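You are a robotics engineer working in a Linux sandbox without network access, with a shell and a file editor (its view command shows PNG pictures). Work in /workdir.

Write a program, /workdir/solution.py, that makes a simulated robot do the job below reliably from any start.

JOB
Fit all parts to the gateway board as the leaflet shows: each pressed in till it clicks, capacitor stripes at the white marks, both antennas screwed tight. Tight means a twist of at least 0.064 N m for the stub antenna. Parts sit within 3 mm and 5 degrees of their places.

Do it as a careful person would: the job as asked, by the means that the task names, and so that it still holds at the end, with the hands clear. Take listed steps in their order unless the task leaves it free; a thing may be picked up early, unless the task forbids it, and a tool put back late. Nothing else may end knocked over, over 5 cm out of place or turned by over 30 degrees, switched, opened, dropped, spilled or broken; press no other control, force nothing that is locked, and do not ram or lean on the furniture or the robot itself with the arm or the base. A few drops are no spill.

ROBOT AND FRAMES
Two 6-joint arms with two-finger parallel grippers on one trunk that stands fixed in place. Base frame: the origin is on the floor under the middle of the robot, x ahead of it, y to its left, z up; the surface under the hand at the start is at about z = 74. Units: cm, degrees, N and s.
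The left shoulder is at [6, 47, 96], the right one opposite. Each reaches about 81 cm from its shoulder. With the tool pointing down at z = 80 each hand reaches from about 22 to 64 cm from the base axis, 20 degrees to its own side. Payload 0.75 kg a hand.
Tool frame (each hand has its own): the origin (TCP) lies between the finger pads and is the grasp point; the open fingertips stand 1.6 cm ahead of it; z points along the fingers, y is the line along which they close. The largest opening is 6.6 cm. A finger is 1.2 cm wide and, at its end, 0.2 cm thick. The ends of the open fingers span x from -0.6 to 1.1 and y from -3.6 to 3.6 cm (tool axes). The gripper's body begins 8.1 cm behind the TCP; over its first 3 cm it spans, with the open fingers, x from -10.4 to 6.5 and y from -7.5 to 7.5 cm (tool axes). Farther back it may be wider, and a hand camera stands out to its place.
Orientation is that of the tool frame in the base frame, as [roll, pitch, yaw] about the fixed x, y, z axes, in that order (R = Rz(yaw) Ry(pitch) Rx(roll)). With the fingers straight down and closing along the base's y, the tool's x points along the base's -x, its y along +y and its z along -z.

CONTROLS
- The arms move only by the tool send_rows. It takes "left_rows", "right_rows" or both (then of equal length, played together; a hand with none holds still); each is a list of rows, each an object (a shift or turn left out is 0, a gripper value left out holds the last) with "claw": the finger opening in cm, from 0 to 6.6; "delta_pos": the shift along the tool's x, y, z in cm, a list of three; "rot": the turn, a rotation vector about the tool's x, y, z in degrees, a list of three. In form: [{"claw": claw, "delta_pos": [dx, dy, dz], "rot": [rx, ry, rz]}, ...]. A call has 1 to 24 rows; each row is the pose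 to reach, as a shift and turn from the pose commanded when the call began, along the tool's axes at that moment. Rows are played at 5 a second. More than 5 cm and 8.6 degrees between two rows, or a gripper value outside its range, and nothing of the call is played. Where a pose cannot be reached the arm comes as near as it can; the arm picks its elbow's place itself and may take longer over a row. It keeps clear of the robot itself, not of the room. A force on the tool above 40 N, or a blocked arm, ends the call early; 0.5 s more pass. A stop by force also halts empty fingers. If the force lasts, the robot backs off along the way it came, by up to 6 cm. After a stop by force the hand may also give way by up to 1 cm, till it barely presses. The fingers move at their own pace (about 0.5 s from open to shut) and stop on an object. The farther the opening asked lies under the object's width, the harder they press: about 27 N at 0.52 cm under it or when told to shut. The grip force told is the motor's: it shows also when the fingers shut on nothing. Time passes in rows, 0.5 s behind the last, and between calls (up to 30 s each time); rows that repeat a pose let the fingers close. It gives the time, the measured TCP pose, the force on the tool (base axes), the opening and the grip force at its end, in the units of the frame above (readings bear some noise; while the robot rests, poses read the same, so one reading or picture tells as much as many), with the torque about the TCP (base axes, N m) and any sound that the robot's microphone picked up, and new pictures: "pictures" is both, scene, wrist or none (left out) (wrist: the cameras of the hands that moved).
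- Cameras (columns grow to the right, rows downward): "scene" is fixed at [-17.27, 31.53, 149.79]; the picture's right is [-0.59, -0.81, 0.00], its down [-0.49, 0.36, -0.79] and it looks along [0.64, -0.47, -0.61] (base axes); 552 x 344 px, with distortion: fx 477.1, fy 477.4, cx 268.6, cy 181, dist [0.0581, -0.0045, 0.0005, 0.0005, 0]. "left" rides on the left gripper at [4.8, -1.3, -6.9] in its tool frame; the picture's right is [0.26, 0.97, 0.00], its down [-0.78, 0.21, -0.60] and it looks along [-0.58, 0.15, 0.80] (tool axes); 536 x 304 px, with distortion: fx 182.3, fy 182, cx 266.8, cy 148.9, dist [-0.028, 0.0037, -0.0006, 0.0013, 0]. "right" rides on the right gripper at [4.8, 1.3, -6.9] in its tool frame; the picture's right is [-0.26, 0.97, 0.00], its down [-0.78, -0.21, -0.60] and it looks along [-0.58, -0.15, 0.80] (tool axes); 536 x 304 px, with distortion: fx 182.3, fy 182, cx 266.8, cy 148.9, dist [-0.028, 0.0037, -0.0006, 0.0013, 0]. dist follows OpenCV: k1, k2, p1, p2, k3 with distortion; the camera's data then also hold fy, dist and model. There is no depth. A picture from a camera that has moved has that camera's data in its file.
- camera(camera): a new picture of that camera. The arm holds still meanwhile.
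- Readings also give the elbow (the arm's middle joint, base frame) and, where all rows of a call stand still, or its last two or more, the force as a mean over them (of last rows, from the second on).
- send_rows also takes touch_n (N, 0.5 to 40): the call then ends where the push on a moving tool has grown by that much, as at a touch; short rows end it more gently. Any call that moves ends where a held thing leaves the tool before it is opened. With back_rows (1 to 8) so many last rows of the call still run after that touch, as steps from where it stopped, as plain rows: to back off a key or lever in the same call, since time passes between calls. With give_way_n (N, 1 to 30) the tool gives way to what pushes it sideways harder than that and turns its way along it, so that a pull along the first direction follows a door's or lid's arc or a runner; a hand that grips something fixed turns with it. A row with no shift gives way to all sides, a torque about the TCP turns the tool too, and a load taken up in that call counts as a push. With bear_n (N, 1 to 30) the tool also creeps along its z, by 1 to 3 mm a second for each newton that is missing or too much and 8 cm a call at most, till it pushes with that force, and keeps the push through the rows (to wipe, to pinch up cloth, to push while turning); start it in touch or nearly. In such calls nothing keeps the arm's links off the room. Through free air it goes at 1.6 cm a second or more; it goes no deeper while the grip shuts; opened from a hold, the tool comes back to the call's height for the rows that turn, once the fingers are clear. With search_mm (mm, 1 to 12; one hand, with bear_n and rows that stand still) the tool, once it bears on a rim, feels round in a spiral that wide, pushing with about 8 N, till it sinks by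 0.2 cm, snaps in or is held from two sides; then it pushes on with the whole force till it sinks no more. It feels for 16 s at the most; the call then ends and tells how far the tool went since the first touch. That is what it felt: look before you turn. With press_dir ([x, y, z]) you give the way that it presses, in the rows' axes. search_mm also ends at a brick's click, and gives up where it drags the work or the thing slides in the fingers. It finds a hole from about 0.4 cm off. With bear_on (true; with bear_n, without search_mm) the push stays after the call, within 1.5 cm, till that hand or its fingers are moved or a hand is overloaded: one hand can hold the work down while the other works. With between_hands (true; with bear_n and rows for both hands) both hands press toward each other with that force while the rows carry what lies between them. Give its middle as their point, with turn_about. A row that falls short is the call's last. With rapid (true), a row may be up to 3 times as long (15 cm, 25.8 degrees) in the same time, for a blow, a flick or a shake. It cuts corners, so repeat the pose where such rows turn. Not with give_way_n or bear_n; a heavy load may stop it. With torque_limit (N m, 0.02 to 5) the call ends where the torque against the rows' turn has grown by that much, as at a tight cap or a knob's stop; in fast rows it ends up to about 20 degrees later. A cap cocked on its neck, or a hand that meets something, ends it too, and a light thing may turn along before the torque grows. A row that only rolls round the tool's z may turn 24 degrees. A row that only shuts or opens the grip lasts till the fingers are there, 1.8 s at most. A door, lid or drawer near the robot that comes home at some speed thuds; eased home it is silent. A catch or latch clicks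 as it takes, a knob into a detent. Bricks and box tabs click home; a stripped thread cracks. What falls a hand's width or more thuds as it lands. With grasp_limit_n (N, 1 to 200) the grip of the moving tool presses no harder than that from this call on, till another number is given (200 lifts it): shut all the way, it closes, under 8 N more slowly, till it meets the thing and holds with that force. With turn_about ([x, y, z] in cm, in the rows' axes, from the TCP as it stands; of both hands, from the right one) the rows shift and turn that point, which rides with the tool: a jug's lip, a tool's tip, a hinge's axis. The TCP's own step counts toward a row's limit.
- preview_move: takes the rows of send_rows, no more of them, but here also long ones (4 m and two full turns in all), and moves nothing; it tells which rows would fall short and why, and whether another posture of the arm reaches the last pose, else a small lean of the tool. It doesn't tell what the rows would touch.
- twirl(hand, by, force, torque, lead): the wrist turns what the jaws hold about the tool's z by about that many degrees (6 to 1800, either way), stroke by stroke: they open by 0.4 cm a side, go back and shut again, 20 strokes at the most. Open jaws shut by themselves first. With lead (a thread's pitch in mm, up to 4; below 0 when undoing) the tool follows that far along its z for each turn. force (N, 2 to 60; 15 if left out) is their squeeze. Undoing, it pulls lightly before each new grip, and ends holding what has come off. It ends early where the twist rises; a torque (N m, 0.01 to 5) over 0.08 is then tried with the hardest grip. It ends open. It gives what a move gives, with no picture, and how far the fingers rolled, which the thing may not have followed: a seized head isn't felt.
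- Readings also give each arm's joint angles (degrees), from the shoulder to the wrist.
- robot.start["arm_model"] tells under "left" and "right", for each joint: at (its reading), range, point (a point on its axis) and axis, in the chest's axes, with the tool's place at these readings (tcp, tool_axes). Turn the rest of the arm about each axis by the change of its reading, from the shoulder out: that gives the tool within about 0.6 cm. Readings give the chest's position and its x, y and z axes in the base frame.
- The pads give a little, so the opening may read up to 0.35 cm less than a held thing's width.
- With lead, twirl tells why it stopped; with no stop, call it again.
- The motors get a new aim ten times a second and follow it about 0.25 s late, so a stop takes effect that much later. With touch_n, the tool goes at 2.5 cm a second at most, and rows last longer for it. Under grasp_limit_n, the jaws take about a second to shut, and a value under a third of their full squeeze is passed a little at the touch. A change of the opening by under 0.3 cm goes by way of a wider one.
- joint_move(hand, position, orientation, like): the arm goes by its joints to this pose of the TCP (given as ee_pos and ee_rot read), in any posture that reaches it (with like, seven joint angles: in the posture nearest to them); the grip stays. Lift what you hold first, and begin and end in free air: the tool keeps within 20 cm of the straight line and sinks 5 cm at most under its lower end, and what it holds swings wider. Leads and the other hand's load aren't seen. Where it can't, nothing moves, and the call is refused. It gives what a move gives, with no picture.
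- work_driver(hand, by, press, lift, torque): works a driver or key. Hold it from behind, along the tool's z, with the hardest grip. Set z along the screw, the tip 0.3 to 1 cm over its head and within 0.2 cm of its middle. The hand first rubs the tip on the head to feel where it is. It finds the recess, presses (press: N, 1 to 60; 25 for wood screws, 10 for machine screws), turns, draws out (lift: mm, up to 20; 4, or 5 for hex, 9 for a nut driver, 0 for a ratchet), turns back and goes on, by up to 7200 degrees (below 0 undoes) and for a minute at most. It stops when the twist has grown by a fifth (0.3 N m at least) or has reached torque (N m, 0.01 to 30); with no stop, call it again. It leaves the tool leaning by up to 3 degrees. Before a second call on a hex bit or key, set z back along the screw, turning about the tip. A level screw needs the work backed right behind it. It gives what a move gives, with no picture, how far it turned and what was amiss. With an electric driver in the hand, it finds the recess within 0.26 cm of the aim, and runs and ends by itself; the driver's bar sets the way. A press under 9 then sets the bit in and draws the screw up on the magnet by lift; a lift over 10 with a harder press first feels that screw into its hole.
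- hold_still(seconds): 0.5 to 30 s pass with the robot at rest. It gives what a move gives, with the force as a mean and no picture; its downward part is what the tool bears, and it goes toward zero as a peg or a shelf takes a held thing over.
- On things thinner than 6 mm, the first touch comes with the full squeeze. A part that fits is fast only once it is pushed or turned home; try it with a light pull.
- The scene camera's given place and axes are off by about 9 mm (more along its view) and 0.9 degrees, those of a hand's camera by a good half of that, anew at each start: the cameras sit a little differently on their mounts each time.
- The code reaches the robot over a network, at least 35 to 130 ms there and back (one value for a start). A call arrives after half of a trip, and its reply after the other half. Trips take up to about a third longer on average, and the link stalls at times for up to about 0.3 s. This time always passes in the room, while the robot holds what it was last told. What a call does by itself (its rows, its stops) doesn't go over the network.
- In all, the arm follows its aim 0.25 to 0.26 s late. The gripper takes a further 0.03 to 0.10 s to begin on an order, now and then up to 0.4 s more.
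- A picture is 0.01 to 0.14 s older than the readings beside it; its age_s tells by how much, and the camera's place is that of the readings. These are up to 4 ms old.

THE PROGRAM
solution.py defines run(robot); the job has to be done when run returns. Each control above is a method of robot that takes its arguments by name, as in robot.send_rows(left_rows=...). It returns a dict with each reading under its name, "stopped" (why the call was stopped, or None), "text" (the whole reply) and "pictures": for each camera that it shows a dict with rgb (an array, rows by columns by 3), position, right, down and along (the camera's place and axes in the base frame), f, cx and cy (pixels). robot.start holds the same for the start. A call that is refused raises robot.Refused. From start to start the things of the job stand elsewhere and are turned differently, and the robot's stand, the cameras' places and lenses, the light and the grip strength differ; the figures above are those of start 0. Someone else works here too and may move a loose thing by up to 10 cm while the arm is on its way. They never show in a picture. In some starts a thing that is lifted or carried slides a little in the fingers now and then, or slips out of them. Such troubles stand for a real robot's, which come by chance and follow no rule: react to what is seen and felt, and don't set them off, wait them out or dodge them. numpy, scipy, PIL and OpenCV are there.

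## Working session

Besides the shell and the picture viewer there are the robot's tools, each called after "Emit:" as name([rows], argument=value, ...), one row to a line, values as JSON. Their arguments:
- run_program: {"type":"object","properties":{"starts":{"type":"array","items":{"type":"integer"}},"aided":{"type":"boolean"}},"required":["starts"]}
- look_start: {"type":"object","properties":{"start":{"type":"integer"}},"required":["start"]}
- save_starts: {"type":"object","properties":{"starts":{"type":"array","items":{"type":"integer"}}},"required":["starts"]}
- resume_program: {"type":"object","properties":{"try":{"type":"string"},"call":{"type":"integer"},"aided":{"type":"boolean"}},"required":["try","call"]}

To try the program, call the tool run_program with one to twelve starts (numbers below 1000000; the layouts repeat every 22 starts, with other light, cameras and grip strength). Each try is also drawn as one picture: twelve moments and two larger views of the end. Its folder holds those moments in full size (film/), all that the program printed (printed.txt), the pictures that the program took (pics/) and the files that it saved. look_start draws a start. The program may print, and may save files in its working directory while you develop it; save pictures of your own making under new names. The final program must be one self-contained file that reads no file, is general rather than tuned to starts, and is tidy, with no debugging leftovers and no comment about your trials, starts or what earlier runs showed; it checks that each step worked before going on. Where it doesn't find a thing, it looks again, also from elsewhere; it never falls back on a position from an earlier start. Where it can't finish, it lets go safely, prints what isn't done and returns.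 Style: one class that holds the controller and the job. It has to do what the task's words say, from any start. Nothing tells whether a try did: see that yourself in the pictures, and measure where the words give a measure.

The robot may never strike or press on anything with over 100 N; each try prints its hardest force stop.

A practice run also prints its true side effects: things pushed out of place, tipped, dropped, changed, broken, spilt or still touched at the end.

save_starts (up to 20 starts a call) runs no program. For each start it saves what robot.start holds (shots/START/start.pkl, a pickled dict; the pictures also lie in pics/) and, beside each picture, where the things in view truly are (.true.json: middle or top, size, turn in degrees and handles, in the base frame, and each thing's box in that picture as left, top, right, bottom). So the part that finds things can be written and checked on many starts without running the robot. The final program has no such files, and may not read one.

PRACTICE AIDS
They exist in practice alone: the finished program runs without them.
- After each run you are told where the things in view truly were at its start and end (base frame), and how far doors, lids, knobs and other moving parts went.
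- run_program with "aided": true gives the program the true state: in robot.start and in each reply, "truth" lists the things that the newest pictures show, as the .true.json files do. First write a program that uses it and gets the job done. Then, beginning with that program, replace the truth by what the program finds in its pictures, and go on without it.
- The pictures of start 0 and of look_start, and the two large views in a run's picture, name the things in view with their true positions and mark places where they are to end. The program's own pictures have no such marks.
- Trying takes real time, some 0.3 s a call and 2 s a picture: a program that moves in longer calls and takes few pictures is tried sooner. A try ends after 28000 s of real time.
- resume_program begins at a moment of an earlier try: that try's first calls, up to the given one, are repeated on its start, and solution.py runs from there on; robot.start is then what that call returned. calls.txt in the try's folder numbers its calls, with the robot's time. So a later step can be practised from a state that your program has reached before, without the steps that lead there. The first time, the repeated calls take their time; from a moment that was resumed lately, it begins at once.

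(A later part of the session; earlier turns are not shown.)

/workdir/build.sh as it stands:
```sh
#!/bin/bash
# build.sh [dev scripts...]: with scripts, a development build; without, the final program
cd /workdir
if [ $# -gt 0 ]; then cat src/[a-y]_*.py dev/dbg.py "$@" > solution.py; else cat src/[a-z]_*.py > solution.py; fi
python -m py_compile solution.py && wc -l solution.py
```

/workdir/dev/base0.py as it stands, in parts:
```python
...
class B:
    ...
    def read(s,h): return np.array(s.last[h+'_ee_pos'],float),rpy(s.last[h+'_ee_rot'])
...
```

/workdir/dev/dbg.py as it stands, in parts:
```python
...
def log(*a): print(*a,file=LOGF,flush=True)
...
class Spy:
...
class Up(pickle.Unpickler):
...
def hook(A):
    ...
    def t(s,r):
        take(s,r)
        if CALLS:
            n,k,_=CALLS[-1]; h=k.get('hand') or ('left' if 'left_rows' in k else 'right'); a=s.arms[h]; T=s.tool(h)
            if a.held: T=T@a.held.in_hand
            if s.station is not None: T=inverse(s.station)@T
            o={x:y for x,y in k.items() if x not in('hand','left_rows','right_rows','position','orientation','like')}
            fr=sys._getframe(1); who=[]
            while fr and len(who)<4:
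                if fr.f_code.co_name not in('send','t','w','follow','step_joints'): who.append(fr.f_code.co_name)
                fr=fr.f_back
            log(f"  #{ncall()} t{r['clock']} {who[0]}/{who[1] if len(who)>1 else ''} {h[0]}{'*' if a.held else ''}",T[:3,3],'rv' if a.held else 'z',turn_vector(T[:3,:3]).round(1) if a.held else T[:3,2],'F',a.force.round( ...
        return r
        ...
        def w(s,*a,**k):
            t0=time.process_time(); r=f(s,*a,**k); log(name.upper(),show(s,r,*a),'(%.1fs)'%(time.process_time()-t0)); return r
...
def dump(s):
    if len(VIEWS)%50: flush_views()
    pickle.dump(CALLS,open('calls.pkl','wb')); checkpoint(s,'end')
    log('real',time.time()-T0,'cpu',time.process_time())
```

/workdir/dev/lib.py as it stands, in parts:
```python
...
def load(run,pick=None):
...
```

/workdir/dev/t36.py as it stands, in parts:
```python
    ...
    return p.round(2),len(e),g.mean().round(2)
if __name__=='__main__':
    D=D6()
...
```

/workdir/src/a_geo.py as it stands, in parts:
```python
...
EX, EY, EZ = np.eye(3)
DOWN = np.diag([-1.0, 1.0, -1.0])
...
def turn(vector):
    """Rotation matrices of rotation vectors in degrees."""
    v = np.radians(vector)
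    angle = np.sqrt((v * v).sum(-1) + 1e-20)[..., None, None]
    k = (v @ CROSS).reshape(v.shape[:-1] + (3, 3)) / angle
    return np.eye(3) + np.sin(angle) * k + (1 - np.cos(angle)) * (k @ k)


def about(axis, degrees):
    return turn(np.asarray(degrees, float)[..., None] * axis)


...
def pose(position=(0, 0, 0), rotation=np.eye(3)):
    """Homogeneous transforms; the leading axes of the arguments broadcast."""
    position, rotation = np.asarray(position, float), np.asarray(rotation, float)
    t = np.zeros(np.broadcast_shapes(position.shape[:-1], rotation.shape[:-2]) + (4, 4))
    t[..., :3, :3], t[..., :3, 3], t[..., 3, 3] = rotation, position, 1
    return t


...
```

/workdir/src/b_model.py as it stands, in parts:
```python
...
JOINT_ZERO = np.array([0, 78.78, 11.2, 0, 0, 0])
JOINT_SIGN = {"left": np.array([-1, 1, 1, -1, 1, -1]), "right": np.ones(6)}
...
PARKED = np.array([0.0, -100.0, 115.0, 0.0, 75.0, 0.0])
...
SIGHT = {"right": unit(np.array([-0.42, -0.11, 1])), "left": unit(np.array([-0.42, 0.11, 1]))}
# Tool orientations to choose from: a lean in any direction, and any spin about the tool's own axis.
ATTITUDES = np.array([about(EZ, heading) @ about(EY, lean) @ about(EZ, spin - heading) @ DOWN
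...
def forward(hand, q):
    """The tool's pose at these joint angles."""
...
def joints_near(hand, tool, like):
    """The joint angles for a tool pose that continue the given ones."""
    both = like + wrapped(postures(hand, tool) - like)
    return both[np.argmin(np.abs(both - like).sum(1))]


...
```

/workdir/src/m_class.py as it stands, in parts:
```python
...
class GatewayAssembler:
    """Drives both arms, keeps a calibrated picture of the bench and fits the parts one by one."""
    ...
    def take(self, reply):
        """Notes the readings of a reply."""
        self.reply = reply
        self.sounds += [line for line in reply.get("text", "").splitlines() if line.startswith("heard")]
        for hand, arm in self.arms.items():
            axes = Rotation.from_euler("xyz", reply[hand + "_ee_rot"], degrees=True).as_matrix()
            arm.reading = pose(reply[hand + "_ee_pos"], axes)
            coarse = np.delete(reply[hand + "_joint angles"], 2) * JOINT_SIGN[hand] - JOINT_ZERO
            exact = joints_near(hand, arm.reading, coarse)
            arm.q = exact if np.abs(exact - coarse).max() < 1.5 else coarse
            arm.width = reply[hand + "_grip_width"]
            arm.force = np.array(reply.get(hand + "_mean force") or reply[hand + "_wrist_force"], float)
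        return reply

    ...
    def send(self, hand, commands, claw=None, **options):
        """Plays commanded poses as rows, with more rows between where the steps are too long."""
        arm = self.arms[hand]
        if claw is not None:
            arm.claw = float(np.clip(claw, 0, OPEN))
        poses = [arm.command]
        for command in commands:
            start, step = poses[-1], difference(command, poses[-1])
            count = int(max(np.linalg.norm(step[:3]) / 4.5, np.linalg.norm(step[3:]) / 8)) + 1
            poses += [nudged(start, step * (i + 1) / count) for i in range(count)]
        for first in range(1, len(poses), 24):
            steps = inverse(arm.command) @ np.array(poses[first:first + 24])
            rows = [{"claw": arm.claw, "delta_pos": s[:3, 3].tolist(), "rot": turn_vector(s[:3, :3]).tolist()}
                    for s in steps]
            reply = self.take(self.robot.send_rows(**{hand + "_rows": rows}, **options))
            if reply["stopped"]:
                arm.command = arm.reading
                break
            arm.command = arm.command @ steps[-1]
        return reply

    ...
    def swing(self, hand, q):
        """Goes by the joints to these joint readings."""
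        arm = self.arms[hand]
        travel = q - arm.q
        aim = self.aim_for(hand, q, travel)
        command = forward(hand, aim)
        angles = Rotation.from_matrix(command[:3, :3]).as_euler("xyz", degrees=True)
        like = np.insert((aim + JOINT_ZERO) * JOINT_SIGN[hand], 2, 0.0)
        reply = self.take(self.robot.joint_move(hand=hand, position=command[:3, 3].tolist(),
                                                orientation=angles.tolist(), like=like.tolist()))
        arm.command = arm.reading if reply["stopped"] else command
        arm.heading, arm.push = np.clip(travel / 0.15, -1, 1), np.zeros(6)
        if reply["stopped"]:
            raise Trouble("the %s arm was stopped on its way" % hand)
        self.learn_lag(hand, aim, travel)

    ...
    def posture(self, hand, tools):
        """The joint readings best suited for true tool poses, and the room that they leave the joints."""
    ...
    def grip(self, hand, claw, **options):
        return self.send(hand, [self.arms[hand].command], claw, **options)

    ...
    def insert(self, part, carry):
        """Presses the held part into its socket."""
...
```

```bash
cd /workdir; cat dev/lib.py; cat > dev/t50.py <<'E'
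import sys,pickle; sys.path.insert(0,'dev')
from lib import *
def replay(run):
    C=pickle.load(open(f'runs/{run}/calls.pkl','rb')); cmd={}; out=[]
    def rd(r,h):
        T=pose(r[h+'_ee_pos'],Rotation.from_euler('xyz',r[h+'_ee_rot'],degrees=True).as_matrix())
        c=np.delete(r[h+'_joint angles'],2)*JOINT_SIGN[h]-JOINT_ZERO
        return T,joints_near(h,T,c),c
    for i,(n,k,r) in enumerate(C):
        if n=='joint_move':
            h=k['hand']; cmd[h]=pose(k['position'],Rotation.from_euler('xyz',k['orientation'],degrees=True).as_matrix()); rows=0
        elif n=='send_rows':
            h='left' if 'left_rows' in k else 'right'; w=k[h+'_rows'][-1]; cmd[h]=cmd[h]@pose(w['delta_pos'],turn(np.array(w['rot']))); rows=len(k[h+'_rows'])
        else: continue
        T,q,c=rd(r,h)
        out.append(Record(n=i+1,name=n,h=h,t=r['clock'],q=q,coarse=c,aim=joints_near(h,cmd[h],q),rows=rows,T=T,cmd=cmd[h],F=r[h+'_wrist_force'],stopped=r['stopped']))
    return out
if __name__=='__main__':
    o=[x for x in replay(sys.argv[1]) if x.h=='right']
    np.set_printoptions(precision=2,suppress=True,linewidth=220,sign=' ',floatmode='fixed')
    for a,b in zip(o,o[1:]):
        if int(sys.argv[2])<=b.n<=int(sys.argv[3]):
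            print(b.n,'%.1f'%(b.t-a.t),b.rows,'daim',np.clip(b.aim-a.aim,-9,9),'dq',np.clip(b.q-a.q,-9,9),'lag',b.q-b.aim)
E
python dev/t50.py 014_start1 272 304;python dev/t50.py 014_start1 339 352; tail -8 runs/014_start1/log.txt | cut -c1-150
```

```text
import os,glob; os.environ['OPENBLAS_NUM_THREADS']='1'
exec(''.join(open(f).read() for f in sorted(glob.glob('/workdir/src/[a-y]_*.py'))))
import pickle,json,time
from scipy.optimize import least_squares
np.set_printoptions(precision=3,suppress=True,linewidth=170)
def show(ims,cols,name='a'):
    H=max(i.shape[0] for i in ims);W=max(i.shape[1] for i in ims)
    ims=[cv2.copyMakeBorder(np.ascontiguousarray(i),0,H-i.shape[0],0,W-i.shape[1],0) for i in ims]
    while len(ims)%cols: ims.append(ims[0]*0)
    cv2.imwrite(f'/workdir/v/{name}.png',np.vstack([np.hstack(ims[i:i+cols]) for i in range(0,len(ims),cols)])[...,::-1])
def big(rgb,s): return cv2.resize(np.clip(rgb,0,255).astype(np.uint8),None,fx=s,fy=s,interpolation=cv2.INTER_CUBIC)
def dots(im,uv,s,c=(255,0,0),r=1,o=(0,0)):
    for u in np.reshape(uv,(-1,2)): cv2.circle(im,tuple((((u-o+.5)*s-.5)*16).round().astype(int).tolist()),int(r*16),c,-1,cv2.LINE_AA,4)
def wire(im,lens,T,body,s,c=(255,0,0),o=(0,0),vis=True):
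    eye=inverse(T)[:3,3]; f=body.planes[:,:3]@eye+body.planes[:,3]>0
    for (a,b),sd in zip(body.lines,body.sides):
        if vis and not f[sd].any(): continue
        if f[sd].all() and body.planes[sd[0],:3]@body.planes[sd[1],:3]>.9: continue
        P=apply(T,np.linspace(a,b,12)); P=P[(P[:,2]>.5)&(np.abs(P[:,:2]).max(1)<2.5*P[:,2])]
        if len(P)>1: cv2.polylines(im,[(((project(lens,P)-o+.5)*s-.5)*16).round().astype(np.int32)],False,c,1,cv2.LINE_AA,4)
def load(run,pick=None):
    L=pickle.load(open(f'/workdir/runs/{run}/log.pkl','rb')); V=[]; masks={}
    if 'views' not in L: L['views']=[d for f in sorted(glob.glob(f'/workdir/runs/{run}/views*.pkl')) for d in pickle.load(open(f,'rb'))]
    for d in (L['views'] if pick is None else [L['views'][i] for i in pick]):
        a=L['arms'][d['hand']]; v=Record(**d)
        if isinstance(v.rgb,bytes): v.rgb=cv2.imdecode(np.frombuffer(v.rgb,np.uint8),1)
        v.rgb=v.rgb.astype(np.float32)
        v.tool=(a['base'] if 'base' in a else pose(a['shift']))@forward(v.hand,v.q+a['offsets']); v.camera=v.tool@a['mount']; k=(v.hand,round(v.width,1))
        if k not in masks: masks[k]=finger_distance(v.lens,v.rgb.shape,a['mount'],k[1])
        v.finger_distance=masks[k]; V.append(v)
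    return L,V
def orthos(V,z,x0,x1,y0,y1,res,frame=np.eye(4)):
    X,Y=np.meshgrid(np.arange(x1,x0,-1/res),np.arange(y1,y0,-1/res),indexing='ij'); P=apply(frame,np.stack([X,Y,X*0+z],-1)); best=X*0; out=np.zeros(X.shape+(3,))
    for v in V:
        l=apply(inverse(v.camera),P); uv=project(v.lens,l); d=P-v.camera[:3,3]; w=np.abs(d[...,2])/np.linalg.norm(d,axis=-1)**3*in_picture(v.rgb,uv,1)*(l[...,2]>1)*(sample(v.finger_distance,uv)>1)
        m=w>best; out[m]=sample(v.rgb,uv)[m]; best[m]=w[m]
    return out.clip(0,255).astype(np.uint8)
def revive(L):
    s=GatewayAssembler.__new__(GatewayAssembler); s.station=L['station']; s.leaflet=L.get('leaflet',s.station@pose([22,0,-2.8])); s.arms={h:Record(**{"masks":{},"held":None,"mat_colours":[],**a}) for h,a in L["arms"].items()}; s.parts=[]; s.calibration=L['calibration']; s.rng=np.random.default_rng(0); return s
def recal(run,verbose=False,dz=0):
    L,V=load(run); s=revive(L); s.station=shifted(s.station,dz*EZ); s.leaflet=shifted(s.leaflet,0*EZ)
    for a in s.arms.values(): a.base=shifted(a.base,dz*EZ)
    for a in s.arms.values(): a.board_fits=[]
    for v in V:
        if v.tag=='cal':
            s.place_view(v); f=measure_board(v,inverse(s.station)@v.camera,(.3,.3,.3,.7,.7,.7),s.board_blockers(v),s.rng)
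            if verbose: print(v.hand,f.found,f.tried,np.sqrt(np.diag(np.linalg.inv(f.information+1e-6*np.eye(6)))))
            if f.found>=50 and f.found>=.6*f.tried: s.arms[v.hand].board_fits.append(Record(q=v.q,camera=f.camera,weight=weight_root(f.information,(.03,)*3+(.08,)*3)))
    s.calibrate(); s.calibrate()
    for v in V: s.place_view(v)
    return s,V
272 0.8 1 daim [ 0.00  0.00  0.00  0.00 -0.00  0.00] dq [-0.01  0.12  0.07 -0.01 -0.19  0.00] lag [ 0.20  0.60  0.10 -0.18  0.14  0.40]
273 1.2 1 daim [ 0.00 -0.00  0.00  0.00 -0.00  0.00] dq [-0.02  0.05  0.04  0.25 -0.05 -0.08] lag [ 0.18  0.65  0.14  0.07  0.09  0.32]
274 1.2 3 daim [-0.10  1.74 -1.41 -0.78 -1.17  0.71] dq [-0.09  1.59 -0.59 -0.52 -1.31  0.21] lag [ 0.19  0.50  0.96  0.33 -0.04 -0.18]
275 0.9 1 daim [-0.00  0.00 -0.00  0.36  0.73 -0.80] dq [-0.02  0.31 -0.29  0.09  1.02 -0.52] lag [ 0.17  0.81  0.67  0.06  0.24  0.10]
276 0.8 1 daim [-0.00  0.00 -0.00  0.05 -0.62  0.94] dq [ 0.00  0.02 -0.02  0.13 -0.99  0.55] lag [ 0.17  0.83  0.66  0.14 -0.13 -0.29]
277 0.8 1 daim [-0.00  0.00 -0.00 -0.41  0.86 -0.91] dq [-0.02  0.01  0.01 -0.67  0.77 -0.12] lag [ 0.15  0.84  0.66 -0.12 -0.22  0.49]
278 1.0 1 daim [-0.00  0.00 -0.00  0.99 -0.42 -0.21] dq [ 0.03  0.10 -0.15  0.71  0.31  0.03] lag [ 0.18  0.93  0.51 -0.40  0.51  0.74]
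279 1.0 2 daim [-0.00  0.76  1.51 -0.58 -1.99  0.01] dq [-0.00  0.47  0.89 -0.22 -2.15 -0.18] lag [ 0.17  0.64 -0.11 -0.04  0.35  0.54]
280 0.8 1 daim [-0.00  0.29 -1.27 -0.02  0.40  0.83] dq [-0.00  0.02  0.17 -0.06 -0.18  0.14] lag [ 0.17  0.37  1.33 -0.08 -0.23 -0.15]
281 0.8 1 daim [-0.00  0.00 -0.00  0.00 -0.42  0.07] dq [-0.03  0.34 -0.48  0.21 -0.01 -0.09] lag [ 0.14  0.72  0.85  0.12  0.18 -0.31]
282 0.9 1 daim [-0.00  0.00 -0.00 -0.05  0.49  0.02] dq [ 0.00  0.05 -0.09  0.00  0.05 -0.00] lag [ 0.14  0.77  0.76  0.18 -0.26 -0.33]
283 0.8 1 daim [-0.00  0.00 -0.00 -0.05  0.30  0.02] dq [-0.00 -0.07  0.17 -0.02  0.22  0.03] lag [ 0.14  0.70  0.92  0.21 -0.35 -0.32]
284 1.0 1 daim [ 0.00  0.00  0.00  0.00  0.00 -0.00] dq [-0.02  0.03 -0.03 -0.47 -0.01  0.40] lag [ 0.12  0.73  0.90 -0.27 -0.36  0.08]
285 1.3 3 daim [ 0.10 -4.99 -0.45  0.23  3.41 -0.74] dq [ 0.02 -3.71 -0.15  0.20  3.55 -0.44] lag [ 0.04  2.02  1.20 -0.30 -0.22  0.38]
286 0.8 1 daim [ 0.00  0.00  0.00  0.00 -0.00  0.00] dq [ 0.00 -0.02 -0.00  0.00  0.02 -0.00] lag [ 0.04  2.00  1.20 -0.30 -0.20  0.38]
287 1.4 2 daim [ 0.04 -4.16 -2.20  0.28  6.05 -0.65] dq [-0.02 -3.66 -2.71  0.53  6.73 -0.79] lag [-0.02  2.50  0.68 -0.05  0.49  0.24]
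288 2.2 0 daim [ 9.00 -9.00  9.00  9.00 -2.36 -9.00] dq [ 9.00 -9.00  9.00  9.00 -2.93 -9.00] lag [-0.19  1.84 -0.02 -0.15 -0.09  0.53]
289 0.8 1 daim [ 0.02  4.02  0.93  1.05 -2.93 -1.74] dq [ 0.24  2.51  0.99  0.72 -2.69 -1.70] lag [ 0.02  0.33  0.03 -0.48  0.15  0.58]
290 0.8 1 daim [-0.01  1.68  0.45  0.81 -1.94 -1.24] dq [ 0.05  1.65  0.48  0.80 -1.84 -1.39] lag [ 0.08  0.30  0.06 -0.49  0.24  0.43]
291 0.8 1 daim [ 0.00  0.00  0.00  0.00 -0.00 -0.00] dq [ 0.01  0.13  0.12  0.10 -0.23 -0.14] lag [ 0.09  0.43  0.17 -0.39  0.02  0.29]
292 1.0 1 daim [-1.41  0.76  0.89  5.04 -0.96 -5.32] dq [-1.26  0.68  0.84  5.20 -1.11 -5.27] lag [ 0.23  0.35  0.12 -0.23 -0.14  0.34]
293 0.8 1 daim [ 0.00  0.00  0.00 -0.00  0.00  0.00] dq [ 0.00  0.01  0.05  0.17 -0.02  0.05] lag [ 0.23  0.36  0.17 -0.07 -0.16  0.39]
294 1.0 1 daim [-0.00  0.00  0.00 -0.90  0.33  0.74] dq [ 0.01  0.07  0.09 -0.91  0.34  0.29] lag [ 0.24  0.43  0.26 -0.07 -0.15 -0.06]
295 0.8 1 daim [-0.00  0.00  0.00  0.69 -0.63 -0.95] dq [-0.01  0.15 -0.10  0.03 -0.32 -0.33] lag [ 0.23  0.59  0.16 -0.73  0.16  0.57]
296 0.9 1 daim [-0.00  0.00  0.00  0.36 -0.03 -0.02] dq [-0.09 -0.01  0.06  0.99 -0.09 -0.51] lag [ 0.14  0.58  0.22 -0.11  0.10  0.08]
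297 0.9 1 daim [-0.00  0.00  0.00 -0.63  0.25  0.83] dq [ 0.02 -0.00  0.04 -0.25 -0.05  0.18] lag [ 0.16  0.57  0.26  0.27 -0.20 -0.57]
298 0.9 1 daim [-0.29  0.50  0.43  1.55 -0.96 -2.15] dq [-0.04  0.35  0.25  0.59 -0.75 -0.95] lag [ 0.41  0.42  0.08 -0.69  0.01  0.63]
299 1.0 2 daim [-0.25  0.94  0.26  1.13 -0.72 -1.22] dq [-0.40  1.00  0.13  1.80 -0.56 -1.71] lag [ 0.26  0.48 -0.04 -0.02  0.17  0.14]
300 1.0 2 daim [ 0.00  0.58  0.35 -0.18 -0.03  0.00] dq [-0.07 -0.03  0.21  0.39 -0.25 -0.50] lag [ 0.19 -0.12 -0.19  0.54 -0.06 -0.36]
301 1.1 2 daim [ 0.00  0.58  0.35 -0.18 -0.03  0.00] dq [ 0.09  0.23 -0.02  0.13 -0.20  0.08] lag [ 0.27 -0.46 -0.56  0.85 -0.22 -0.28]
302 1.0 2 daim [-0.00 -1.15 -0.71  0.35  0.06 -0.00] dq [-0.01  0.03 -0.04 -0.02  0.11  0.01] lag [ 0.27  0.72  0.10  0.48 -0.18 -0.26]
303 1.8 1 daim [-0.00 -0.00  0.00  0.00 -0.00 -0.00] dq [-0.01 -0.06  0.06 -0.03  0.20  0.01] lag [ 0.26  0.67  0.17  0.45  0.02 -0.25]
304 1.3 3 daim [ 0.28 -5.42 -1.49 -1.92  4.16  3.61] dq [-0.01 -4.25 -0.99 -2.35  4.26  3.74] lag [-0.03  1.83  0.67  0.02  0.13 -0.13]
339 2.2 0 daim [ 9.00  9.00 -9.00 -9.00  9.00 -9.00] dq [ 9.00  9.00 -9.00 -9.00  9.00 -9.00] lag [-0.10  0.92  0.52  0.18  0.54  0.50]
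340 1.1 2 daim [-0.06  2.95  2.85 -1.29 -4.70  2.98] dq [-0.01  2.22  3.46 -1.51 -5.51  2.51] lag [-0.06  0.18  1.13 -0.05 -0.27  0.03]
341 0.8 1 daim [-0.00  1.37 -0.58 -0.45 -1.46  0.80] dq [ 0.03  1.45 -0.26  0.00 -0.80  0.14] lag [-0.03  0.27  1.44  0.41  0.40 -0.63]
342 0.8 1 daim [ 0.00  0.00  0.00  0.00  0.00  0.00] dq [-0.00 -0.05  0.06 -0.02 -0.15  0.01] lag [-0.03  0.22  1.50  0.39  0.25 -0.62]
343 1.2 1 daim [ 0.00  0.00  0.00  0.00  0.00  0.00] dq [ 0.00  0.17 -0.15 -0.37  0.01  0.58] lag [-0.03  0.38  1.35  0.02  0.26 -0.04]
344 1.2 3 daim [ 0.00  1.87 -0.58 -0.32 -1.15  0.50] dq [-0.02  2.14 -0.90 -0.35 -1.01  0.59] lag [-0.05  0.66  1.03 -0.02  0.41  0.05]
345 0.9 1 daim [ 0.00 -0.00  0.00  0.52  0.01 -0.89] dq [ 0.01  0.09 -0.14  0.39 -0.66 -0.52] lag [-0.04  0.75  0.89 -0.16 -0.26  0.42]
346 0.8 1 daim [ 0.00 -0.00  0.00 -0.50  0.90  0.97] dq [-0.02 -0.02  0.14  0.08  0.76  0.07] lag [-0.06  0.73  1.03  0.42 -0.41 -0.48]
347 0.8 1 daim [ 0.00 -0.00  0.00 -0.25 -0.26  0.24] dq [ 0.05  0.07 -0.18 -0.46  0.09  0.81] lag [-0.00  0.80  0.85  0.22 -0.05  0.09]
348 1.0 2 daim [ 0.00  0.64  1.17 -0.37 -1.15  0.12] dq [-0.01  0.56  0.65 -0.14 -0.84  0.11] lag [-0.02  0.72  0.33  0.44  0.25  0.08]
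349 0.8 1 daim [ 0.00 -1.73  0.00 -0.27 -0.58  0.07] dq [-0.01 -0.23  0.51 -0.44 -1.07 -0.01] lag [-0.03  2.22  0.83  0.27 -0.23 -0.00]
350 1.1 1 daim [ 0.00  0.00 -0.00  0.00  0.00 -0.00] dq [-0.01 -0.08  0.11 -0.15 -0.05  0.01] lag [-0.04  2.14  0.95  0.11 -0.29  0.01]
351 1.2 3 daim [ 0.03 -3.60 -0.17  1.31  2.93 -2.21] dq [-0.04 -3.36  0.14  1.43  3.22 -2.01] lag [-0.11  2.38  1.26  0.24  0.01  0.21]
352 0.8 1 daim [ 0.00  0.00  0.00  0.00 -0.00  0.00] dq [ 0.01 -0.02 -0.06  0.02  0.08 -0.03] lag [-0.10  2.36  1.19  0.26  0.08  0.18]
           ~~~~~~~~~~~~^^
Refused: it found no way there; nothing moved

CHECKPOINT 353 end cpu 99
real 557.6862008571625 cpu 98.871833135
```

```bash
cd /workdir; cat > dev/x6.py <<'E'
def run(robot):
    s=GatewayAssembler(Spy(robot)); h='right'; a=s.arms[h]
    try:
        s.swing('left',PARKED)
        q=s.posture(h,pose([45,-35,88],about(EY,-20)@DOWN))[0]
        s.swing(h,q)
        aim=joints_near(h,a.command,a.q)
        def go(d,rows=1,still=2):
            nonlocal aim
            s.send(h,forward(h,aim+np.outer(np.arange(1,rows+1)/rows,d))); aim=aim+d
            for i in range(still): s.grip(h,None)
        go(np.zeros(6),1,5)
        for j in range(6):
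            for d in (1,.3,.3,-.3,-.3,-.3,-.3,-.3): go(d*np.eye(6)[j]*(2 if j in(1,2) and d<0 else 1),1,1)
        for c in (3,6,3,6): s.grip(h,c); s.grip(h,None)
        for i in range(8): go(s.rng.normal(0,1,6),1,3)
        for i in range(8): go(s.rng.normal(0,1,6),5,2)
    except Exception: log(traceback.format_exc())
    pickle.dump(CALLS,open('calls.pkl','wb'))
E
./build.sh dev/x6.py
```

```text
2027 solution.py
```

Emit:
run_program(starts=[1,9], aided=true)

```text
start 1: the program ran to its end; ended at 34 s after 38 calls; force stops 0; side effects: none; picture: runs/015_start1/film.png
truly, at the start (base frame, cm): medium shield can middle [49.6, 20.3, 74.6], turned -151.0 degrees; small shield can middle [44.0, -75.7, 75.0], turned 128.0 degrees; long shield can middle [60.8, 3.9, 74.9], turned 37.0 degrees; heat sink middle [67.7, -52.5, 75.0], turned -16.0 degrees; heat sink middle [49.5, 3.3, 75.5], turned -75.0 degrees; blade fuse middle [30.9, -31.5, 74.2], turned 113.0 degrees; blade fuse middle [35.8, -38.5, 74.2], turned -142.0 degrees; three-way terminal plug middle [33.3, -64.0, 75.2], turned -55.0 degrees; four-way terminal plug middle [55.7, 18.9, 75.2], turned -78.0 degrees; five-way terminal plug middle [63.0, -42.1, 75.2], turned -118.0 degrees; plug-in relay middle [53.7, -3.9, 76.2], turned 158.0 degrees; plug-in relay middle [46.7, -47.5, 75.2], turned 90.0 degrees; plug-in relay middle [62.1, -6.4, 75.7], turned -148.0 degrees; capacitor middle [51.3, -52.6, 76.2], turned 26.0 degrees; capacitor middle [30.6, -51.6, 75.1], turned 127.0 degrees; radio card middle [50.7, -59.5, 75.1], turned -103.0 degrees
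truly, at the end (base frame, cm): medium shield can middle [49.6, 20.3, 74.6], turned -151.0 degrees; small shield can middle [44.0, -75.7, 75.0], turned 128.0 degrees; long shield can middle [60.8, 3.9, 74.9], turned 37.0 degrees; heat sink middle [67.7, -52.5, 75.0], turned -16.0 degrees; heat sink middle [49.5, 3.3, 75.5], turned -75.0 degrees; blade fuse middle [30.9, -31.5, 74.2], turned 113.0 degrees; blade fuse middle [35.8, -38.5, 74.2], turned -142.0 degrees; three-way terminal plug middle [33.3, -64.0, 75.2], turned -55.0 degrees; four-way terminal plug middle [55.7, 18.9, 75.2], turned -78.0 degrees; five-way terminal plug middle [63.0, -42.1, 75.2], turned -118.0 degrees; plug-in relay middle [53.7, -3.9, 76.2], turned 158.0 degrees; plug-in relay middle [46.7, -47.5, 75.2], turned 90.0 degrees; plug-in relay middle [62.1, -6.4, 75.7], turned -148.0 degrees; capacitor middle [51.3, -52.6, 76.2], turned 26.0 degrees; radio card middle [50.7, -59.5, 75.1], turned -103.0 degrees; radio card middle [26.7, 1.4, 74.6], turned -70.0 degrees

start 9: the program ran to its end; ended at 34 s after 38 calls; force stops 0; side effects: none; picture: runs/015_start9/film.png
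truly, at the start (base frame, cm): medium shield can middle [34.1, 17.4, 74.6], turned 127.0 degrees; small shield can middle [29.5, -60.9, 74.6], turned 38.0 degrees; long shield can middle [64.3, -24.9, 74.6], turned 66.0 degrees; heat sink middle [65.0, -37.6, 75.0], turned 2.0 degrees; heat sink middle [52.7, 18.6, 75.5], turned 87.0 degrees; blade fuse middle [62.1, -17.7, 74.2], turned -81.0 degrees; blade fuse middle [25.9, -17.7, 74.2], turned -78.0 degrees; three-way terminal plug middle [33.8, -25.0, 75.2], turned 34.0 degrees; four-way terminal plug middle [52.3, -1.8, 75.7], turned -30.0 degrees; five-way terminal plug middle [30.9, -42.7, 75.2], turned 28.0 degrees; plug-in relay middle [37.2, -1.1, 75.2], turned -67.0 degrees; plug-in relay middle [75.4, -48.0, 75.7], turned 8.0 degrees; plug-in relay middle [33.8, -1.8, 75.7], turned -79.0 degrees; capacitor middle [58.8, -40.6, 75.1], turned 166.0 degrees; capacitor middle [27.9, -29.7, 75.1], turned 62.0 degrees; radio card middle [52.8, -55.8, 75.1], turned -123.0 degrees
truly, at the end (base frame, cm): medium shield can middle [34.1, 17.4, 74.6], turned 127.0 degrees; small shield can middle [29.5, -60.9, 74.6], turned 38.0 degrees; long shield can middle [64.3, -24.9, 74.6], turned 66.0 degrees; heat sink middle [65.0, -37.6, 75.0], turned 2.0 degrees; heat sink middle [52.7, 18.6, 75.5], turned 87.0 degrees; blade fuse middle [62.1, -17.7, 74.2], turned -81.0 degrees; blade fuse middle [25.9, -17.7, 74.2], turned -78.0 degrees; three-way terminal plug middle [33.8, -25.0, 75.2], turned 34.0 degrees; four-way terminal plug middle [52.3, -1.8, 75.7], turned -30.0 degrees; five-way terminal plug middle [30.9, -42.7, 75.2], turned 28.0 degrees; plug-in relay middle [37.2, -1.1, 75.2], turned -67.0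 degrees; plug-in relay middle [75.4, -48.0, 75.7], turned 8.0 degrees; plug-in relay middle [33.8, -1.8, 75.7], turned -79.0 degrees; capacitor middle [58.8, -40.6, 75.1], turned 166.0 degrees; capacitor middle [27.9, -29.7, 75.1], turned 62.0 degrees; radio card middle [52.8, -55.8, 75.1], turned -123.0 degrees
```

```bash
cd /workdir; tail -5 runs/015_start1/log.txt | cut -c1-200; cat > dev/t51.py <<'E'
import sys; sys.path.insert(0,'dev')
from t50 import *
o=[x for x in replay(sys.argv[1]) if x.h=='right']
np.set_printoptions(precision=2,suppress=True,linewidth=220,sign=' ',floatmode='fixed')
for a,b in zip(o,o[1:]):
    if int(sys.argv[2])<=b.n<=int(sys.argv[3]): print(b.n,b.rows,np.clip(b.aim-a.aim,-9,9) if np.abs(b.aim-a.aim).max()>.02 else ' '*37,'lag',b.q-b.aim,'dp',(b.T-a.T)[:3,3])
E
python dev/t51.py 015_start1 0 40
```

```text
  File "scipy/spatial/transform/_rotation.pyx", line 1143, in scipy.spatial.transform._rotation.Rotation.from_matrix
ValueError: Non-positive determinant (left-handed or null coordinate frame) in rotation matrix 0: [[ 1.28e+10 -6.61e+09 -2.03e+10]
 [-6.61e+09  3.42e+09  1.05e+10]
 [-2.03e+10  1.05e+10  3.23e+10]].

3 1                                       lag [ 0.22  1.53 -0.18  0.25  0.44  0.04] dp [ 0.00  0.00  0.00]
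4 1                                       lag [ 0.22  1.40 -0.08  0.17  0.36  0.10] dp [-0.02 -0.02  0.04]
5 1                                       lag [ 0.22  1.39 -0.06  0.17  0.36  0.11] dp [-0.01  0.00  0.00]
6 1                                       lag [ 0.21  1.37 -0.03  0.17  0.35  0.10] dp [-0.01 -0.01  0.00]
7 1                                       lag [ 0.20  1.36  0.01  0.17  0.32  0.10] dp [-0.01 -0.01 -0.01]
8 1                                       lag [ 0.17  1.39  0.02  0.18  0.28  0.06] dp [ 0.01 -0.02 -0.02]
9 1 [ 1.00 -0.00  0.00  0.00  0.00 -0.00] lag [-0.32  1.36 -0.00  0.42  0.36 -0.13] dp [-0.14  0.38  0.01]
10 1                                       lag [-0.30  1.34  0.03  0.46  0.34 -0.23] dp [-0.02  0.02  0.00]
11 1 [ 0.30  0.00  0.00  0.00 -0.00 -0.00] lag [-0.25  1.28  0.08  0.28  0.41 -0.04] dp [-0.10  0.19  0.02]
12 1                                       lag [-0.23  1.27  0.09  0.33  0.40 -0.15] dp [-0.01  0.02  0.00]
13 1 [ 0.30  0.00  0.00 -0.00 -0.00  0.00] lag [-0.38  1.28  0.11  0.28  0.15 -0.06] dp [ 0.03  0.13  0.01]
14 1                                       lag [-0.38  1.29  0.07  0.49  0.12 -0.34] dp [ 0.01  0.05  0.01]
15 1 [-0.30 -0.00 -0.00  0.00  0.00 -0.00] lag [-0.06  1.27  0.12  0.63  0.04 -0.72] dp [-0.02  0.04 -0.01]
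16 1                                       lag [-0.07  1.25  0.14  0.64  0.03 -0.73] dp [-0.01 -0.01  0.00]
17 1 [-0.30 -0.00 -0.00  0.00  0.00 -0.00] lag [ 0.25  1.24  0.15 -0.15  0.06 -0.06] dp [ 0.06 -0.13  0.03]
18 1                                       lag [ 0.23  1.23  0.16 -0.15  0.05 -0.08] dp [ 0.00 -0.01  0.00]
19 1 [-0.30 -0.00 -0.00  0.00  0.00 -0.00] lag [ 0.38  1.22  0.18 -0.26 -0.04  0.06] dp [ 0.06 -0.11  0.01]
20 1                                       lag [ 0.37  1.24  0.13 -0.24 -0.01  0.03] dp [ 0.02  0.00  0.01]
21 1 [-0.30 -0.00 -0.00  0.00  0.00 -0.00] lag [ 0.13  1.24  0.21  0.19  0.23 -0.26] dp [-0.04 -0.35 -0.08]
22 1                                       lag [ 0.15  1.24  0.19  0.22  0.34 -0.17] dp [-0.03  0.00 -0.01]
23 1 [-0.30 -0.00 -0.00  0.00  0.00 -0.00] lag [ 0.02  1.23  0.22  0.23  0.33 -0.21] dp [ 0.08 -0.29  0.00]
24 1                                       lag [ 0.04  1.21  0.22  0.17  0.37 -0.04] dp [-0.01  0.00  0.01]
25 1 [ 0.00  1.00 -0.00  0.00  0.00  0.00] lag [ 0.05  0.41  0.18 -0.12  0.17 -0.06] dp [ 0.08 -0.01 -0.09]
26 1                                       lag [ 0.03  0.47  0.19 -0.04  0.19 -0.14] dp [-0.02 -0.01 -0.05]
27 1 [ 0.00  0.30 -0.00  0.00  0.00  0.00] lag [ 0.03  0.32  0.19 -0.17 -0.04 -0.01] dp [ 0.06  0.01 -0.08]
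28 1                                       lag [ 0.00  0.30  0.27 -0.11 -0.24 -0.08] dp [ 0.01  0.01 -0.01]
29 1 [ 0.00  0.30 -0.00  0.00  0.00  0.00] lag [-0.00  0.53  0.27  0.10  0.04 -0.20] dp [-0.17 -0.04 -0.41]
30 1                                       lag [ 0.05  0.56  0.25 -0.08  0.08  0.01] dp [ 0.00  0.00 -0.01]
31 1 [-0.00 -0.60  0.00 -0.00 -0.00 -0.00] lag [ 0.06  1.18  0.20  0.14  0.26  0.01] dp [-0.05  0.02 -0.02]
32 1                                       lag [ 0.04  1.18  0.21  0.15  0.26 -0.01] dp [ 0.00 -0.01  0.00]
33 1 [-0.00 -0.60  0.01 -0.00 -0.00 -0.00] lag [ 0.01  1.63  0.23  0.20  0.38 -0.09] dp [-0.03 -0.03  0.08]
34 1                                       lag [ 0.01  1.62  0.20  0.22  0.42 -0.12] dp [ 0.01  0.00  0.02]
35 1 [-0.01 -0.64  0.07 -0.00 -0.02 -0.01] lag [-0.02  1.63  0.27 -0.03  0.12 -0.19] dp [ 0.12 -0.02  0.41]
36 1                                       lag [-0.00  1.62  0.25 -0.09  0.16 -0.03] dp [ 0.00  0.00  0.01]
37 1 [-0.07 -1.00  0.39  0.12  0.46 -0.19] lag [ 0.09  1.54  0.04 -0.26  0.13  0.20] dp [-0.09 -0.06  0.63]
38 1                                       lag [ 0.08  1.49  0.08 -0.26  0.13  0.20] dp [-0.02 -0.01  0.01]
```

```bash
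cd /workdir; python - <<'E'
import re
p='src/m_class.py'; s=open(p).read()
s=s.replace("            arm.command = arm.command @ steps[-1]\n","            arm.command = poses[first:first + 24][-1]\n")
open(p,'w').write(s)
E
cat > dev/x6.py <<'E'
def run(robot):
    s=GatewayAssembler(Spy(robot)); h='right'; a=s.arms[h]
    try:
        s.swing('left',PARKED)
        q=s.posture(h,pose([45,-35,88],about(EY,-20)@DOWN))[0]
        s.swing(h,q); log(q)
        aim=joints_near(h,a.command,a.q)
        def go(d,rows=1,still=2,**k):
            nonlocal aim
            s.send(h,forward(h,aim+np.outer(np.arange(1,rows+1)/rows,d)),**k); aim=aim+d
            for i in range(still): s.grip(h,None)
        go(np.zeros(6),1,1)
        for j in (3,4,5):
            for d in (1,.2,.2,.2,.2,.2,-.2,-.2,-.2,-.2,-.2,-.2,-.2): go(d*np.eye(6)[j],1,0)
        for d in (.05,)*8: go(d*np.eye(6)[0],1,0)
        for c in (3,6,3,6): s.grip(h,c); s.grip(h,None)
        for rows in (1,5,15):
            for i in range(14): go(s.rng.choice([-1,1],6)*s.rng.uniform(1.5,2.5,6)*(1 if i%2==0 else 0) if i%2==0 else -last,rows,0) if 0 else None
        for rows in (1,5,15):
            d=np.array([1.5,2.5,2,2,-2,2.])
            for i in range(12): go(d*(1 if i%4<2 else -1),rows,0)
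    except Exception: log(traceback.format_exc())
    pickle.dump(CALLS,open('calls.pkl','wb'))
E
./build.sh dev/x6.py
```

```text
2031 solution.py
```

Emit:
run_program(starts=[1], aided=true)

```text
start 1: the program ran to its end; ended at 126 s after 95 calls; force stops 0; side effects: none; picture: runs/016_start1/film.png
truly, at the start (base frame, cm): medium shield can middle [49.6, 20.3, 74.6], turned -151.0 degrees; small shield can middle [44.0, -75.7, 75.0], turned 128.0 degrees; long shield can middle [60.8, 3.9, 74.9], turned 37.0 degrees; heat sink middle [67.7, -52.5, 75.0], turned -16.0 degrees; heat sink middle [49.5, 3.3, 75.5], turned -75.0 degrees; blade fuse middle [30.9, -31.5, 74.2], turned 113.0 degrees; blade fuse middle [35.8, -38.5, 74.2], turned -142.0 degrees; three-way terminal plug middle [33.3, -64.0, 75.2], turned -55.0 degrees; four-way terminal plug middle [55.7, 18.9, 75.2], turned -78.0 degrees; five-way terminal plug middle [63.0, -42.1, 75.2], turned -118.0 degrees; plug-in relay middle [53.7, -3.9, 76.2], turned 158.0 degrees; plug-in relay middle [46.7, -47.5, 75.2], turned 90.0 degrees; plug-in relay middle [62.1, -6.4, 75.7], turned -148.0 degrees; capacitor middle [51.3, -52.6, 76.2], turned 26.0 degrees; capacitor middle [30.6, -51.6, 75.1], turned 127.0 degrees; radio card middle [50.7, -59.5, 75.1], turned -103.0 degrees
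truly, at the end (base frame, cm): medium shield can middle [49.6, 20.3, 74.6], turned -151.0 degrees; small shield can middle [44.0, -75.7, 75.0], turned 128.0 degrees; long shield can middle [60.8, 3.9, 74.9], turned 37.0 degrees; heat sink middle [67.7, -52.5, 75.0], turned -16.0 degrees; heat sink middle [49.5, 3.3, 75.5], turned -75.0 degrees; blade fuse middle [30.9, -31.5, 74.2], turned 113.0 degrees; blade fuse middle [35.8, -38.5, 74.2], turned -142.0 degrees; three-way terminal plug middle [33.3, -64.0, 75.2], turned -55.0 degrees; four-way terminal plug middle [55.7, 18.9, 75.2], turned -78.0 degrees; five-way terminal plug middle [63.0, -42.1, 75.2], turned -118.0 degrees; plug-in relay middle [53.7, -3.9, 76.2], turned 158.0 degrees; plug-in relay middle [46.7, -47.5, 75.2], turned 90.0 degrees; plug-in relay middle [62.1, -6.4, 75.7], turned -148.0 degrees; capacitor middle [51.3, -52.6, 76.2], turned 26.0 degrees; radio card middle [50.7, -59.5, 75.1], turned -103.0 degrees; radio card middle [26.7, 1.4, 74.6], turned -70.0 degrees
```

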